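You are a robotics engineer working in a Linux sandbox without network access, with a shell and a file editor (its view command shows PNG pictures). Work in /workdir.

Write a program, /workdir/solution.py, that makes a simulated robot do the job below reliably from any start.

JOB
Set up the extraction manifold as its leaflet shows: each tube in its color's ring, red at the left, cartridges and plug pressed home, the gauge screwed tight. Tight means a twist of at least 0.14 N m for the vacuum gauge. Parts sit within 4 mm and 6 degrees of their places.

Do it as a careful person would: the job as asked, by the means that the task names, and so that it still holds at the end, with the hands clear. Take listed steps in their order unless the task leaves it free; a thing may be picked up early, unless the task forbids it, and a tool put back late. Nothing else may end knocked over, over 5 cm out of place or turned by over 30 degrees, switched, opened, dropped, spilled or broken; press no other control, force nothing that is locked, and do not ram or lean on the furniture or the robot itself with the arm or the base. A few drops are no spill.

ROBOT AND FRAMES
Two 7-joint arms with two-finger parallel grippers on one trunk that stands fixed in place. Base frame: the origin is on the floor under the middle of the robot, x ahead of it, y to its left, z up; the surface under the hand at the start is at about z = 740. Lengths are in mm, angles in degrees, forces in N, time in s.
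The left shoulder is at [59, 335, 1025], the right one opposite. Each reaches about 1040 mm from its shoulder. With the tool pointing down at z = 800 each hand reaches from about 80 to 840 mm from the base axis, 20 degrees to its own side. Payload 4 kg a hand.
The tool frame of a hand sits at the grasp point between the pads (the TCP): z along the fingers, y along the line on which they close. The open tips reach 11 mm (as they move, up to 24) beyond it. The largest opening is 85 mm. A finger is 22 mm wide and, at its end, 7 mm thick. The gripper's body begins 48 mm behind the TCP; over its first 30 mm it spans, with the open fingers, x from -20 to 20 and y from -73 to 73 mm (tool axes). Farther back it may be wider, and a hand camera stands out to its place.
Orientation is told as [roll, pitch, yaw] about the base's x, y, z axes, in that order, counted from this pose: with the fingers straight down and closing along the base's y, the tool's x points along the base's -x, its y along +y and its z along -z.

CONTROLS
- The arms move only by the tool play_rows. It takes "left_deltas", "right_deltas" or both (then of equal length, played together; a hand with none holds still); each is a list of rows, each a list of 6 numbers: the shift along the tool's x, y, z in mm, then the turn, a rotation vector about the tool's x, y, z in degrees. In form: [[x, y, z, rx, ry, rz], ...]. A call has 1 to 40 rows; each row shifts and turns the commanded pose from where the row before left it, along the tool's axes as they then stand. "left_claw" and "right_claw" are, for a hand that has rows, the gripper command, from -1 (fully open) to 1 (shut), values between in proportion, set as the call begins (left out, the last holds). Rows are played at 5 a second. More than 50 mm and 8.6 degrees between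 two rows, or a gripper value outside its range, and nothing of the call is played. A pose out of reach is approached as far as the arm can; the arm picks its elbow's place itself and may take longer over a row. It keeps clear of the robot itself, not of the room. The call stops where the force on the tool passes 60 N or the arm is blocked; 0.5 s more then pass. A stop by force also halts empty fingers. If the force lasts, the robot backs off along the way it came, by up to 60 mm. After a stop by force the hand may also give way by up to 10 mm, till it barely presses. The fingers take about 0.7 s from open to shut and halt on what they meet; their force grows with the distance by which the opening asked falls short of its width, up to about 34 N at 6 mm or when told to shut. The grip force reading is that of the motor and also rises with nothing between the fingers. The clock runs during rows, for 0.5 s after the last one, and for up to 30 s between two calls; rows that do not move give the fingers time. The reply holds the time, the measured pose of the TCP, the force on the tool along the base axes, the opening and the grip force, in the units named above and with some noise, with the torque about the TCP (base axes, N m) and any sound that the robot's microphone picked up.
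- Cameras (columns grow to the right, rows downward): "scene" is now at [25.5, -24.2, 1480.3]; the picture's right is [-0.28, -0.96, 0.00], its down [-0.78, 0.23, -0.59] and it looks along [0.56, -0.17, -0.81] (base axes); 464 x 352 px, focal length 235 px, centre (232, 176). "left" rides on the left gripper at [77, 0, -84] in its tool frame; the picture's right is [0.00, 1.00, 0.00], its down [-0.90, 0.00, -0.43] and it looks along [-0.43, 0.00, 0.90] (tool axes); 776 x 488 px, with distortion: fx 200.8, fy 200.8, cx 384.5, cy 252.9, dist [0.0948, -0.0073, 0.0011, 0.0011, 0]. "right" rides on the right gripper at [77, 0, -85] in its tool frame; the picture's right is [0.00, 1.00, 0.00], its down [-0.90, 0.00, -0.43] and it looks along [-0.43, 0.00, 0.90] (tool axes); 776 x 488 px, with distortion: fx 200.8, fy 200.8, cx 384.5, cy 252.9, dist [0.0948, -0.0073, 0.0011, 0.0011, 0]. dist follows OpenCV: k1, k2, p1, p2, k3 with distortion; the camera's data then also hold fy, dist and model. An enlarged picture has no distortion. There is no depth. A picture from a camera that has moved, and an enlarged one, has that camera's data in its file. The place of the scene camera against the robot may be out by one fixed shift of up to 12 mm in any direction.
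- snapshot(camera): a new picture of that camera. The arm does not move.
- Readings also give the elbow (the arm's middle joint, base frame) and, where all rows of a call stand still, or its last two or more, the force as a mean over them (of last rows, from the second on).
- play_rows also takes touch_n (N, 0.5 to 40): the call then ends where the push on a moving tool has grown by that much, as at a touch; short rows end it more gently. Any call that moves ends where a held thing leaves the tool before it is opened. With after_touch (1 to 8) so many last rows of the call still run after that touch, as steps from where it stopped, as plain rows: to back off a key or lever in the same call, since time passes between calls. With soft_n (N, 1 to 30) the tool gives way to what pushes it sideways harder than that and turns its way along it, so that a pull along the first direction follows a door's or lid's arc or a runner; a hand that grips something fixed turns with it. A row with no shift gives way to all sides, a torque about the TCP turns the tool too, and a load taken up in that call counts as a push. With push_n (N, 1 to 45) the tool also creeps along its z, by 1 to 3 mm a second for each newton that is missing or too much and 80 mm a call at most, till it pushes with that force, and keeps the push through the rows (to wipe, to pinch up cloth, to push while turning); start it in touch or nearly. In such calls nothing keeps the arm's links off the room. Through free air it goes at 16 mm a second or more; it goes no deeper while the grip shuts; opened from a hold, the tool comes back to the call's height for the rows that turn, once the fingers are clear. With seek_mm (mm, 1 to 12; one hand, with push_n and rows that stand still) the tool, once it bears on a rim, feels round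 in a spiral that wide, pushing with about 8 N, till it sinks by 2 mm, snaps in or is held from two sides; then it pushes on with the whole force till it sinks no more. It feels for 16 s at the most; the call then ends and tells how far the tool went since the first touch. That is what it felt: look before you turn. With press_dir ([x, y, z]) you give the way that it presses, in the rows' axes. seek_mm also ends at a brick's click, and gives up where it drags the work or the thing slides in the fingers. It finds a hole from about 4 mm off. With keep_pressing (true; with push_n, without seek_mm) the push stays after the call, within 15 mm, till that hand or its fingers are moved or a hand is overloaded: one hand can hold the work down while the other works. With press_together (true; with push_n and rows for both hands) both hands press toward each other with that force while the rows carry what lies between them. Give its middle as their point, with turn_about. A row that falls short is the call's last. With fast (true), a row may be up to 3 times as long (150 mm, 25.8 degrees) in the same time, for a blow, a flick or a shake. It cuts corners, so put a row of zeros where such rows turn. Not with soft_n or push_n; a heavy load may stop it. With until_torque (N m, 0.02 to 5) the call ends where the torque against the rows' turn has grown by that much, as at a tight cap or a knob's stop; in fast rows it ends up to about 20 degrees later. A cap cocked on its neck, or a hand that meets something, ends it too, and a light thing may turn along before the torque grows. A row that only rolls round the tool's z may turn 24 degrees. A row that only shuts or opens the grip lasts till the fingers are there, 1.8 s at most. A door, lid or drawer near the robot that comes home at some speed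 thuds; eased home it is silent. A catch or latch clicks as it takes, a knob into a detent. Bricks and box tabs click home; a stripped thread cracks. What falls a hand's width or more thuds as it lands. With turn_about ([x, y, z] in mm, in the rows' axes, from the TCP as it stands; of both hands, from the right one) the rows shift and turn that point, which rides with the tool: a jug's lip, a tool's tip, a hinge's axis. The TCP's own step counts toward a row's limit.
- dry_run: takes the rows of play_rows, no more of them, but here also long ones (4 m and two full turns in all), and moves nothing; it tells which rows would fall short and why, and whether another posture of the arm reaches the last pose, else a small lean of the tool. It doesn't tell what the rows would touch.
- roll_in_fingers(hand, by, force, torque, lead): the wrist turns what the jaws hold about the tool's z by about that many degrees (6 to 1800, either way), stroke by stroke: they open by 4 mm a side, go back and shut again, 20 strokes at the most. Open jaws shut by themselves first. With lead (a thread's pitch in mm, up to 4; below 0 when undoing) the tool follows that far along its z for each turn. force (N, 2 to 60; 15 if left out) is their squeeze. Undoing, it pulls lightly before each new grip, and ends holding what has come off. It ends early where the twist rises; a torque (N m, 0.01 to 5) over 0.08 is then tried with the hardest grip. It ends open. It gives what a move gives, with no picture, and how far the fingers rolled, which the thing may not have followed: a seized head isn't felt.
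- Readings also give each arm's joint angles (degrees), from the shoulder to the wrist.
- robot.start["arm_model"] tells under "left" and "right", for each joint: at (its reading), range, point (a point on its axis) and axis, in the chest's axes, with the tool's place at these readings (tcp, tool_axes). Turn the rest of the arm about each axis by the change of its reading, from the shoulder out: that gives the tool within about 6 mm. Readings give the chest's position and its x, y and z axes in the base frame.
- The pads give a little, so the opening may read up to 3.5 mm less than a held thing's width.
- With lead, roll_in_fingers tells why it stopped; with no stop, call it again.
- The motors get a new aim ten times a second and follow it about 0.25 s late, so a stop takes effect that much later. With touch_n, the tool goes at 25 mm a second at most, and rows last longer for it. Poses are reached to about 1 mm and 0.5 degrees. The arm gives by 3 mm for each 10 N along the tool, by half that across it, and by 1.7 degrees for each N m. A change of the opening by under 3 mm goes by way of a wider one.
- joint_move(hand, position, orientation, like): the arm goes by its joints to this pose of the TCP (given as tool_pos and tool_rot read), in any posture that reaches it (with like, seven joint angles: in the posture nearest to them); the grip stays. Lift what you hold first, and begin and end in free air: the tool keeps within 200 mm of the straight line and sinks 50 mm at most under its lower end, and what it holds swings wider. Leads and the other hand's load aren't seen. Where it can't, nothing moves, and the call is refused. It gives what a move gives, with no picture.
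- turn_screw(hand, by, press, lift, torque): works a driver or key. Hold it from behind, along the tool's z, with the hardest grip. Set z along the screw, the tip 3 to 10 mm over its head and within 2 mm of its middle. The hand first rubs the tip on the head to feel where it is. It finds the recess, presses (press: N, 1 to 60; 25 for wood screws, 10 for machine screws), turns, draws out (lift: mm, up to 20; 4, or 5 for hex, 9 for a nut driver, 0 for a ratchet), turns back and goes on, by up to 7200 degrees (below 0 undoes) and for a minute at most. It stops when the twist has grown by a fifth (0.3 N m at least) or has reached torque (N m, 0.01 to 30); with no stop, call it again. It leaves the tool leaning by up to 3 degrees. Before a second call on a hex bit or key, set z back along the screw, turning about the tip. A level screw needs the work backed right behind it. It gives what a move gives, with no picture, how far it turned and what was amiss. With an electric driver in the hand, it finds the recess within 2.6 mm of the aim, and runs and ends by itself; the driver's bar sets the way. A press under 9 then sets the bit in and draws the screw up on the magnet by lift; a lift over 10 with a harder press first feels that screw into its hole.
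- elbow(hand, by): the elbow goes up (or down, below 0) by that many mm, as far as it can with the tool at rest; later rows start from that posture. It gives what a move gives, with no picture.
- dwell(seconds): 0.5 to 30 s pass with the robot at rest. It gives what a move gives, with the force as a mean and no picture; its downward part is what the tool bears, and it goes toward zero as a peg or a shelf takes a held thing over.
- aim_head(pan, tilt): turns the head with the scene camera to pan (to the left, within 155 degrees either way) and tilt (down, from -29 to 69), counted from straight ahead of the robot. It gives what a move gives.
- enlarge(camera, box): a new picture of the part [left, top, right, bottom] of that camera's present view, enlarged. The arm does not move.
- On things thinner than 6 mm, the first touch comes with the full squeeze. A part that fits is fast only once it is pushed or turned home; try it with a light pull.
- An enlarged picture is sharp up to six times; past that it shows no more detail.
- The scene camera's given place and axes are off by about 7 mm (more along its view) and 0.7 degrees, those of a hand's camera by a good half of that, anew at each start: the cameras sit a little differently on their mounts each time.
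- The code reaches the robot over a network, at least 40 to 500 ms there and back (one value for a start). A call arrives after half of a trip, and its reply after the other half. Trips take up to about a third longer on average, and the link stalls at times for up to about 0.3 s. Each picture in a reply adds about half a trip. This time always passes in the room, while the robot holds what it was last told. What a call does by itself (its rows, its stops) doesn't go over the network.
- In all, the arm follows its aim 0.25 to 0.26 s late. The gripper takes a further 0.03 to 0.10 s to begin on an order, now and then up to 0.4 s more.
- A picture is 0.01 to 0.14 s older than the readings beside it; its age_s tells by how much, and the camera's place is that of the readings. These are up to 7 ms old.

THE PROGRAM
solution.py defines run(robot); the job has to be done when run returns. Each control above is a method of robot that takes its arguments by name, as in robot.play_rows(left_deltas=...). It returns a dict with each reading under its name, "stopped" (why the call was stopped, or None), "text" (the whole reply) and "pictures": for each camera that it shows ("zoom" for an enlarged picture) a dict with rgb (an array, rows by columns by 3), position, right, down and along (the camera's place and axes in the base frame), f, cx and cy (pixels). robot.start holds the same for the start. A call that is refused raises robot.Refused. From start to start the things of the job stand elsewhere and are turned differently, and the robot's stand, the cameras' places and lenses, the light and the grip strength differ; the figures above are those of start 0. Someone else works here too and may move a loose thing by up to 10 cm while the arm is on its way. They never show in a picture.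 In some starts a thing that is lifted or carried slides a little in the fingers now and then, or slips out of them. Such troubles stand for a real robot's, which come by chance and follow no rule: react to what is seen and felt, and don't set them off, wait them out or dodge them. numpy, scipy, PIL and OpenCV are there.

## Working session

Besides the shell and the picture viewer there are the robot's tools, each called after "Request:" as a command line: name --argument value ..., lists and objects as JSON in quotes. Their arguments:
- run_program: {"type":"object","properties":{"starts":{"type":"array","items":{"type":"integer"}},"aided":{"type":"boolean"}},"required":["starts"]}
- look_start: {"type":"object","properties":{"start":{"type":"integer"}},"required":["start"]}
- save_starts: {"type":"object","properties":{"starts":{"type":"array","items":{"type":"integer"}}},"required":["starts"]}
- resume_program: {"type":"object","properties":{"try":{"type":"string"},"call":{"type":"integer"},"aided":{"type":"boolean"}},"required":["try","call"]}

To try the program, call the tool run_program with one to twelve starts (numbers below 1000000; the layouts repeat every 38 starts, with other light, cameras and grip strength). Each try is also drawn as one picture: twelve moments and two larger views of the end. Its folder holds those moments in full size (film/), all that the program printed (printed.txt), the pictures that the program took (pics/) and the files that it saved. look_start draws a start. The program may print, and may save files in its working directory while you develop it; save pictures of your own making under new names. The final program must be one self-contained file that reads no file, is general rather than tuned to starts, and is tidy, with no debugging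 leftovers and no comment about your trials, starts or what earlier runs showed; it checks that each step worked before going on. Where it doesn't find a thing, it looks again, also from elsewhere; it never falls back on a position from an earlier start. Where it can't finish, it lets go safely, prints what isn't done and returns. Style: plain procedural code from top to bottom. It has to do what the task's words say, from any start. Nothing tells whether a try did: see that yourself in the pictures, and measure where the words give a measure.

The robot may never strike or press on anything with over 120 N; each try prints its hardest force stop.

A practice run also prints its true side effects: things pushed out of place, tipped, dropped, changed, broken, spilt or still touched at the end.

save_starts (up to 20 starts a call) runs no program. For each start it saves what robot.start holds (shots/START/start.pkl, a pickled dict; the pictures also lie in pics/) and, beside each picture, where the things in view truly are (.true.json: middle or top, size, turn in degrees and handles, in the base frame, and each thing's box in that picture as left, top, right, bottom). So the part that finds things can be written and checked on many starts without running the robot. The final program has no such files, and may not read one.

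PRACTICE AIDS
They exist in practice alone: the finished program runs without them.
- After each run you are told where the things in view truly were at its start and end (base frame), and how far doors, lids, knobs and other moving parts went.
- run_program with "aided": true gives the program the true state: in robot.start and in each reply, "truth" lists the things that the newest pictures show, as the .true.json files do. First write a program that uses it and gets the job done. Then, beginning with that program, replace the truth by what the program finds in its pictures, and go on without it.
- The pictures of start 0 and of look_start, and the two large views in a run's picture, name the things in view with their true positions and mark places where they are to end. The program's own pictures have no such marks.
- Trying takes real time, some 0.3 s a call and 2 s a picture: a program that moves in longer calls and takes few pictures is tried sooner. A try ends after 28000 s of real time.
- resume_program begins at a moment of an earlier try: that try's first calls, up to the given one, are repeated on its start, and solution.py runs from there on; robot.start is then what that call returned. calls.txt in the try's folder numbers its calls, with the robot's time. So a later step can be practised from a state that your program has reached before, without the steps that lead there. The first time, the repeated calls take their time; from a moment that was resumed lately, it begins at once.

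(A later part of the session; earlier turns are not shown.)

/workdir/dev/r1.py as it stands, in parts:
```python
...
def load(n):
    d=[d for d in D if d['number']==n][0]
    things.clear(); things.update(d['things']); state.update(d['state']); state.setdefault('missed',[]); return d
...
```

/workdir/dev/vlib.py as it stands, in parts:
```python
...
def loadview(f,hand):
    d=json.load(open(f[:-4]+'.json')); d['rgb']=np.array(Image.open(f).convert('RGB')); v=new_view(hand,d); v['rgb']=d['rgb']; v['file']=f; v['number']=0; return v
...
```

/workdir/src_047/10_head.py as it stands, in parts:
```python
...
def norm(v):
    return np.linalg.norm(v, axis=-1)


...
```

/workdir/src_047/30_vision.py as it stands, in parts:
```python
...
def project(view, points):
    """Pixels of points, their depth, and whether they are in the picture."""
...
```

View /workdir/runs/049_start271/film.png

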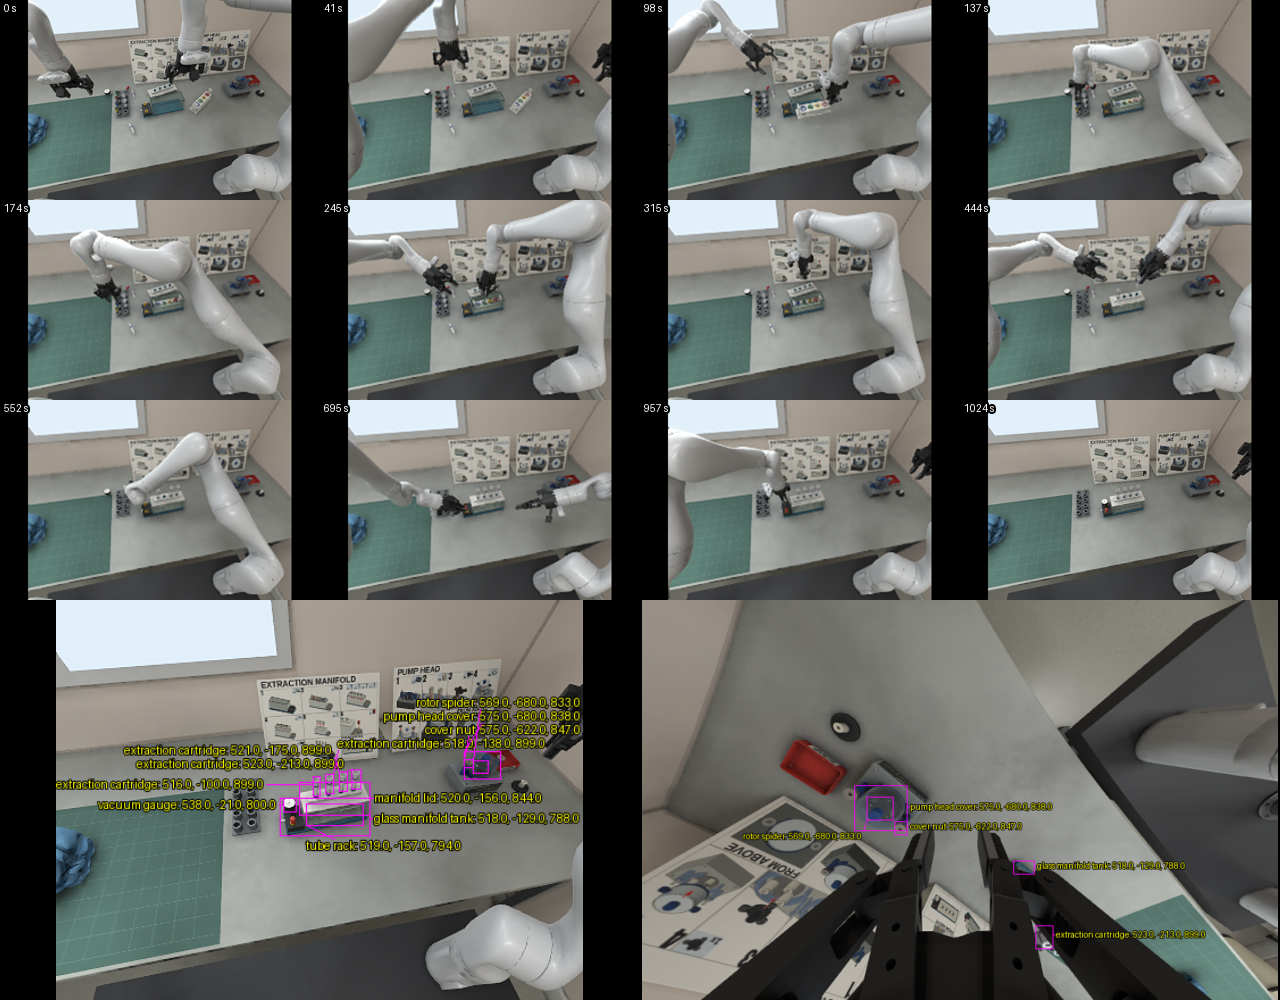

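```bash
cd /workdir; echo ---; sed -n 1,30p solution.py; echo ---; grep -n -i -E "red|valve" solution.py | head -30; ls pics data | head -60
```

```text
---
"""Sets up the solid phase extraction manifold as its leaflet shows.

Order of work: the rack into the tank (red ring away from the valve block), the four tubes, the lid,
the four cartridges, the vent plug in the rear port, the vacuum gauge in the front port.
Things are found by fitting outline models to the hand cameras' pictures. Grips and paths are
chosen against a model of the arms and the bench. Lengths are in mm, poses are 4 x 4 matrices.
"""
import functools
import itertools

import cv2
import numpy as np
from scipy.ndimage import map_coordinates
from scipy.spatial.transform import Rotation

TABLE = 740.0
HANDS = ("left", "right")
UP = np.array([0.0, 0.0, 1.0])
FINGERS_DOWN = np.diag([-1.0, 1.0, -1.0, 1.0])

state = {}      # the robot, its newest readings, its arms and cameras, what it holds and what is done
things = {}     # name -> pose


class Setback(Exception):
    """A step did not work out; it may be tried again."""


# ---------------------------------------------------------------- poses

---
3:Order of work: the rack into the tank (red ring away from the valve block), the four tubes, the lid,
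111:HUES = {"red": (190, 50, 45), "yellow": (200, 160, 50), "green": (50, 130, 70), "blue": (50, 80, 160),
114:RING_COLOURS = ("red", "yellow", "green", "blue")
235:    "covered tank": tank_kind(),
274:        "outline": np.vstack([flanks("red", 7.4, 11, 26), corner("red", 7.5, 27.9, 1), corner("red", 7, 8.9, -1),
275:                              flanks("red", 3.8, 2, 7, count=3, face=(0, -1), limit=-0.6)]),
276:        "in hand": [stem_end("red", 1)],
277:        "marks": [("red", 6, 18, 0, 6)], "clear": 0.72,
308:        return "covered tank"
449:def covered(view, bodies):
795:    return [covered(view, bodies) for view in views] if name in LARGE else views
1456:    return covered(view, bodies)
1476:    return [covered(view, bodies + fingers_of(state["hand"]))]
1850:    """Screws the gauge in, stroke by stroke; once it is snug, in small steps till the twist is measured as tight."""
data:
base
cal.pkl
held
keep
res_041_start220.pkl
res_041_start222.pkl
s12
s15
s17
s22
s26
s27
s3
s30
s6
s8
small_cartridge.pkl
small_gauge.pkl
small_plug,gauge.pkl
small_tube.pkl
surv
w220.pkl
world12.pkl
world15.pkl
world17.pkl
world22.pkl
world26.pkl
world27.pkl
world3.pkl
world30.pkl
world6.pkl
world8.pkl
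x010
x013
x014
x015
x016

pics:
a.png
b.png
c.png
mont0.png
mont1.png
```

Request:
look_start --start 271

```text
t: 0.0
left_tool_pos: [478.7, 257.4, 1021.1]
left_tool_rot: [0.0, 0.0, 0.0]
left_force: [-0.2, -0.7, -0.4]
left_torque: [-0.03, 0.01, -0.01]
left_gripper_width: 85.2
left_grasp_force: 0.0
left_joint angles: [-8.4, 19.4, -25.1, 89.7, 8.5, 72.8, 162.1]
left_elbow: [195.3, 356.6, 1423.0]
right_tool_pos: [420.8, -186.1, 1085.4]
right_tool_rot: [0.1, -0.1, 0.0]
right_force: [0.8, -1.3, 0.3]
right_torque: [-0.02, -0.01, 0.01]
right_gripper_width: 85.3
right_grasp_force: 0.0
right_joint angles: [-21.7, 19.1, -60.1, 86.1, 16.5, 84.2, 141.3]
right_elbow: [179.7, -387.1, 1425.1]
chest position: [-0.0, -0.1, 1024.9]
chest axes: [[1.0, 0.0, 0.0], [0.0, 1.0, 0.0], [0.0, 0.0, 1.0]]
head pan, tilt: [-10.0, 53.4]
pictures: runs/050_start271/pics/000_scene.png, runs/050_start271/pics/000_right.png, runs/050_start271/pics/000_left.png
```

```bash
cd /workdir && ls runs/049_start271/pics | head -20; cat > /tmp/leaf.py <<'EOF'
exec(open('/workdir/dev/vlib.py').read())
best=[]
for f in sorted(glob.glob('/workdir/runs/049_start2*/pics/*zoom.png'))[::1]:
    import json
    j=json.load(open(f[:-4]+'.json'))
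    al=np.array(j.get('along',j.get('looks_along',[0,0,-1])))
    p=np.array(j['position'])
    best.append((f,p,al,j.get('f')))
c=np.array([830,-220,860.])
sc=[]
for f,p,al,ff in best:
    d=c-p; r=np.linalg.norm(d)
    if d@al/r>0.85: sc.append((ff/r*(d@al/r)*max(0,d@np.array([0.87,0,-0.5])/r),f))
sc.sort(reverse=True); print(sc[:6])
EOF
python /tmp/leaf.py; ls -la pics; find . -iname "*leaf*" | head
```

```text
000_left.json
000_left.png
000_right.json
000_right.png
000_scene.json
000_scene.png
003_zoom.json
003_zoom.png
006_zoom.json
006_zoom.png
008_zoom.json
008_zoom.png
011_zoom.json
011_zoom.png
015_zoom.json
015_zoom.png
017_zoom.json
017_zoom.png
020_zoom.json
020_zoom.png
[(np.float64(1.6457063537438898), '/workdir/runs/049_start272/pics/305_zoom.png'), (np.float64(1.477158133769247), '/workdir/runs/049_start281/pics/336_zoom.png'), (np.float64(1.4558031481519857), '/workdir/runs/049_start272/pics/334_zoom.png'), (np.float64(1.435249826377271), '/workdir/runs/049_start281/pics/362_zoom.png'), (np.float64(1.365681308413294), '/workdir/runs/049_start280/pics/336_zoom.png'), (np.float64(1.3649989761897052), '/workdir/runs/049_start280/pics/309_zoom.png')]
total 7444
drwxr-xr-x  2 agent agent    4096 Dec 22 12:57 .
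drwxr-xr-x 23 agent agent    4096 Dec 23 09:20 ..
-rw-r--r--  1 agent agent  813178 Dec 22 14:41 a.png
-rw-r--r--  1 agent agent  728311 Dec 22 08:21 b.png
-rw-r--r--  1 agent agent 1726912 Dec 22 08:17 c.png
-rw-r--r--  1 agent agent 2605982 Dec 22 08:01 mont0.png
-rw-r--r--  1 agent agent 1731357 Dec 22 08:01 mont1.png
```

View /workdir/runs/050_start271/pics/000_scene.png

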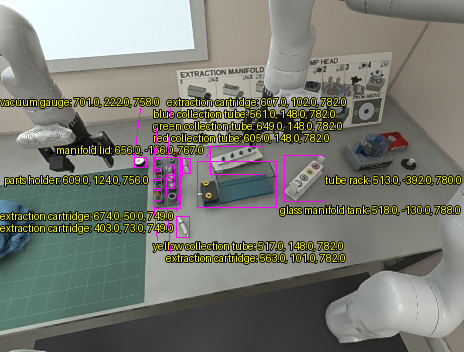

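```bash
cd /workdir && cat > /tmp/leaf2.py <<'EOF'
exec(open('/workdir/dev/vlib.py').read())
import json
c=np.array([858,-230,873.])
sc=[]
for f in glob.glob('/workdir/runs/049_start277/pics/*zoom.png')+glob.glob('/workdir/runs/049_start275/pics/*zoom.png'):
    j=json.load(open(f[:-4]+'.json'))
    if not sc: print(j.keys())
    v=loadview(f,'right')
    p=np.array(j['position']); d=c-p; r=np.linalg.norm(d)
    q=[project(v,c+np.array([0,dy,0]))[2] for dy in (-180,0,180)]
    sc.append((sum(map(bool,q)), round(j['f']/r*max(0,d@np.array([0.87,0,-0.5])/r),2),f))
sc.sort(reverse=True); print(*sc[:5],sep='\n')
import shutil; shutil.copy(sc[0][2],'/tmp/leaf.png'); print(Image.open('/tmp/leaf.png').size)
EOF
python /tmp/leaf2.py
```

```text
dict_keys(['position', 'right', 'down', 'along', 'f', 'cx', 'cy', 'age_s'])Traceback (most recent call last):
  File "/tmp/leaf2.py", line 10, in <module>
    q=[project(v,c+np.array([0,dy,0]))[2] for dy in (-180,0,180)]
       ~~~~~~~^^^^^^^^^^^^^^^^^^^^^^^^
  File "/workdir/src/30_vision.py", line 43, in project
    local = (points - spot(camera_of(view))) @ camera_of(view)[:3, :3]
                           ~~~~~~~~~^^^^^^
  File "/workdir/src/30_vision.py", line 38, in camera_of
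    return view["camera"] @ state["mount"][view["hand"]]
                            ~~~~~^^^^^^^^^
KeyError: 'mount'
```

View /tmp/leaf.png

```text
The path /tmp/leaf.png does not exist. Please provide a valid path.
```

```bash
cd /workdir && sed -i 's/^import json/import json; reset(277)/' /tmp/leaf2.py && python /tmp/leaf2.py
```

```text
dict_keys(['position', 'right', 'down', 'along', 'f', 'cx', 'cy', 'age_s'])
(3, np.float64(0.72), '/workdir/runs/049_start277/pics/354_zoom.png')
(3, np.float64(0.68), '/workdir/runs/049_start277/pics/532_zoom.png')
(3, np.float64(0.64), '/workdir/runs/049_start277/pics/535_zoom.png')
(3, np.float64(0.64), '/workdir/runs/049_start277/pics/324_zoom.png')
(3, np.float64(0.64), '/workdir/runs/049_start277/pics/007_zoom.png')
(776, 487)
```

View /tmp/leaf.png

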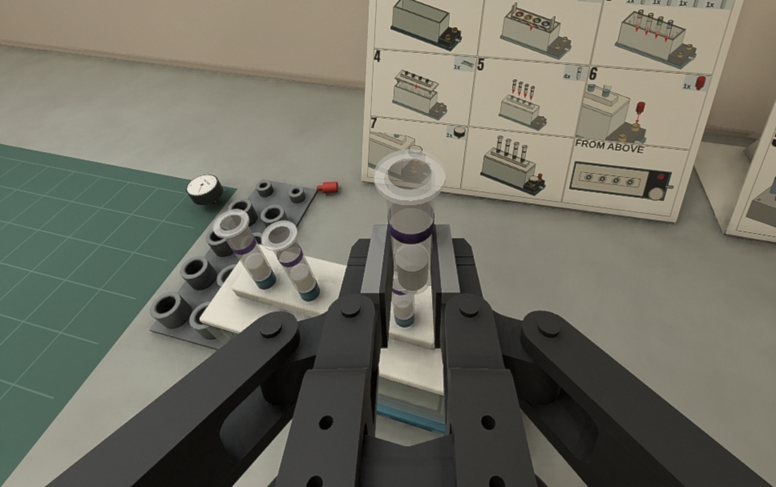

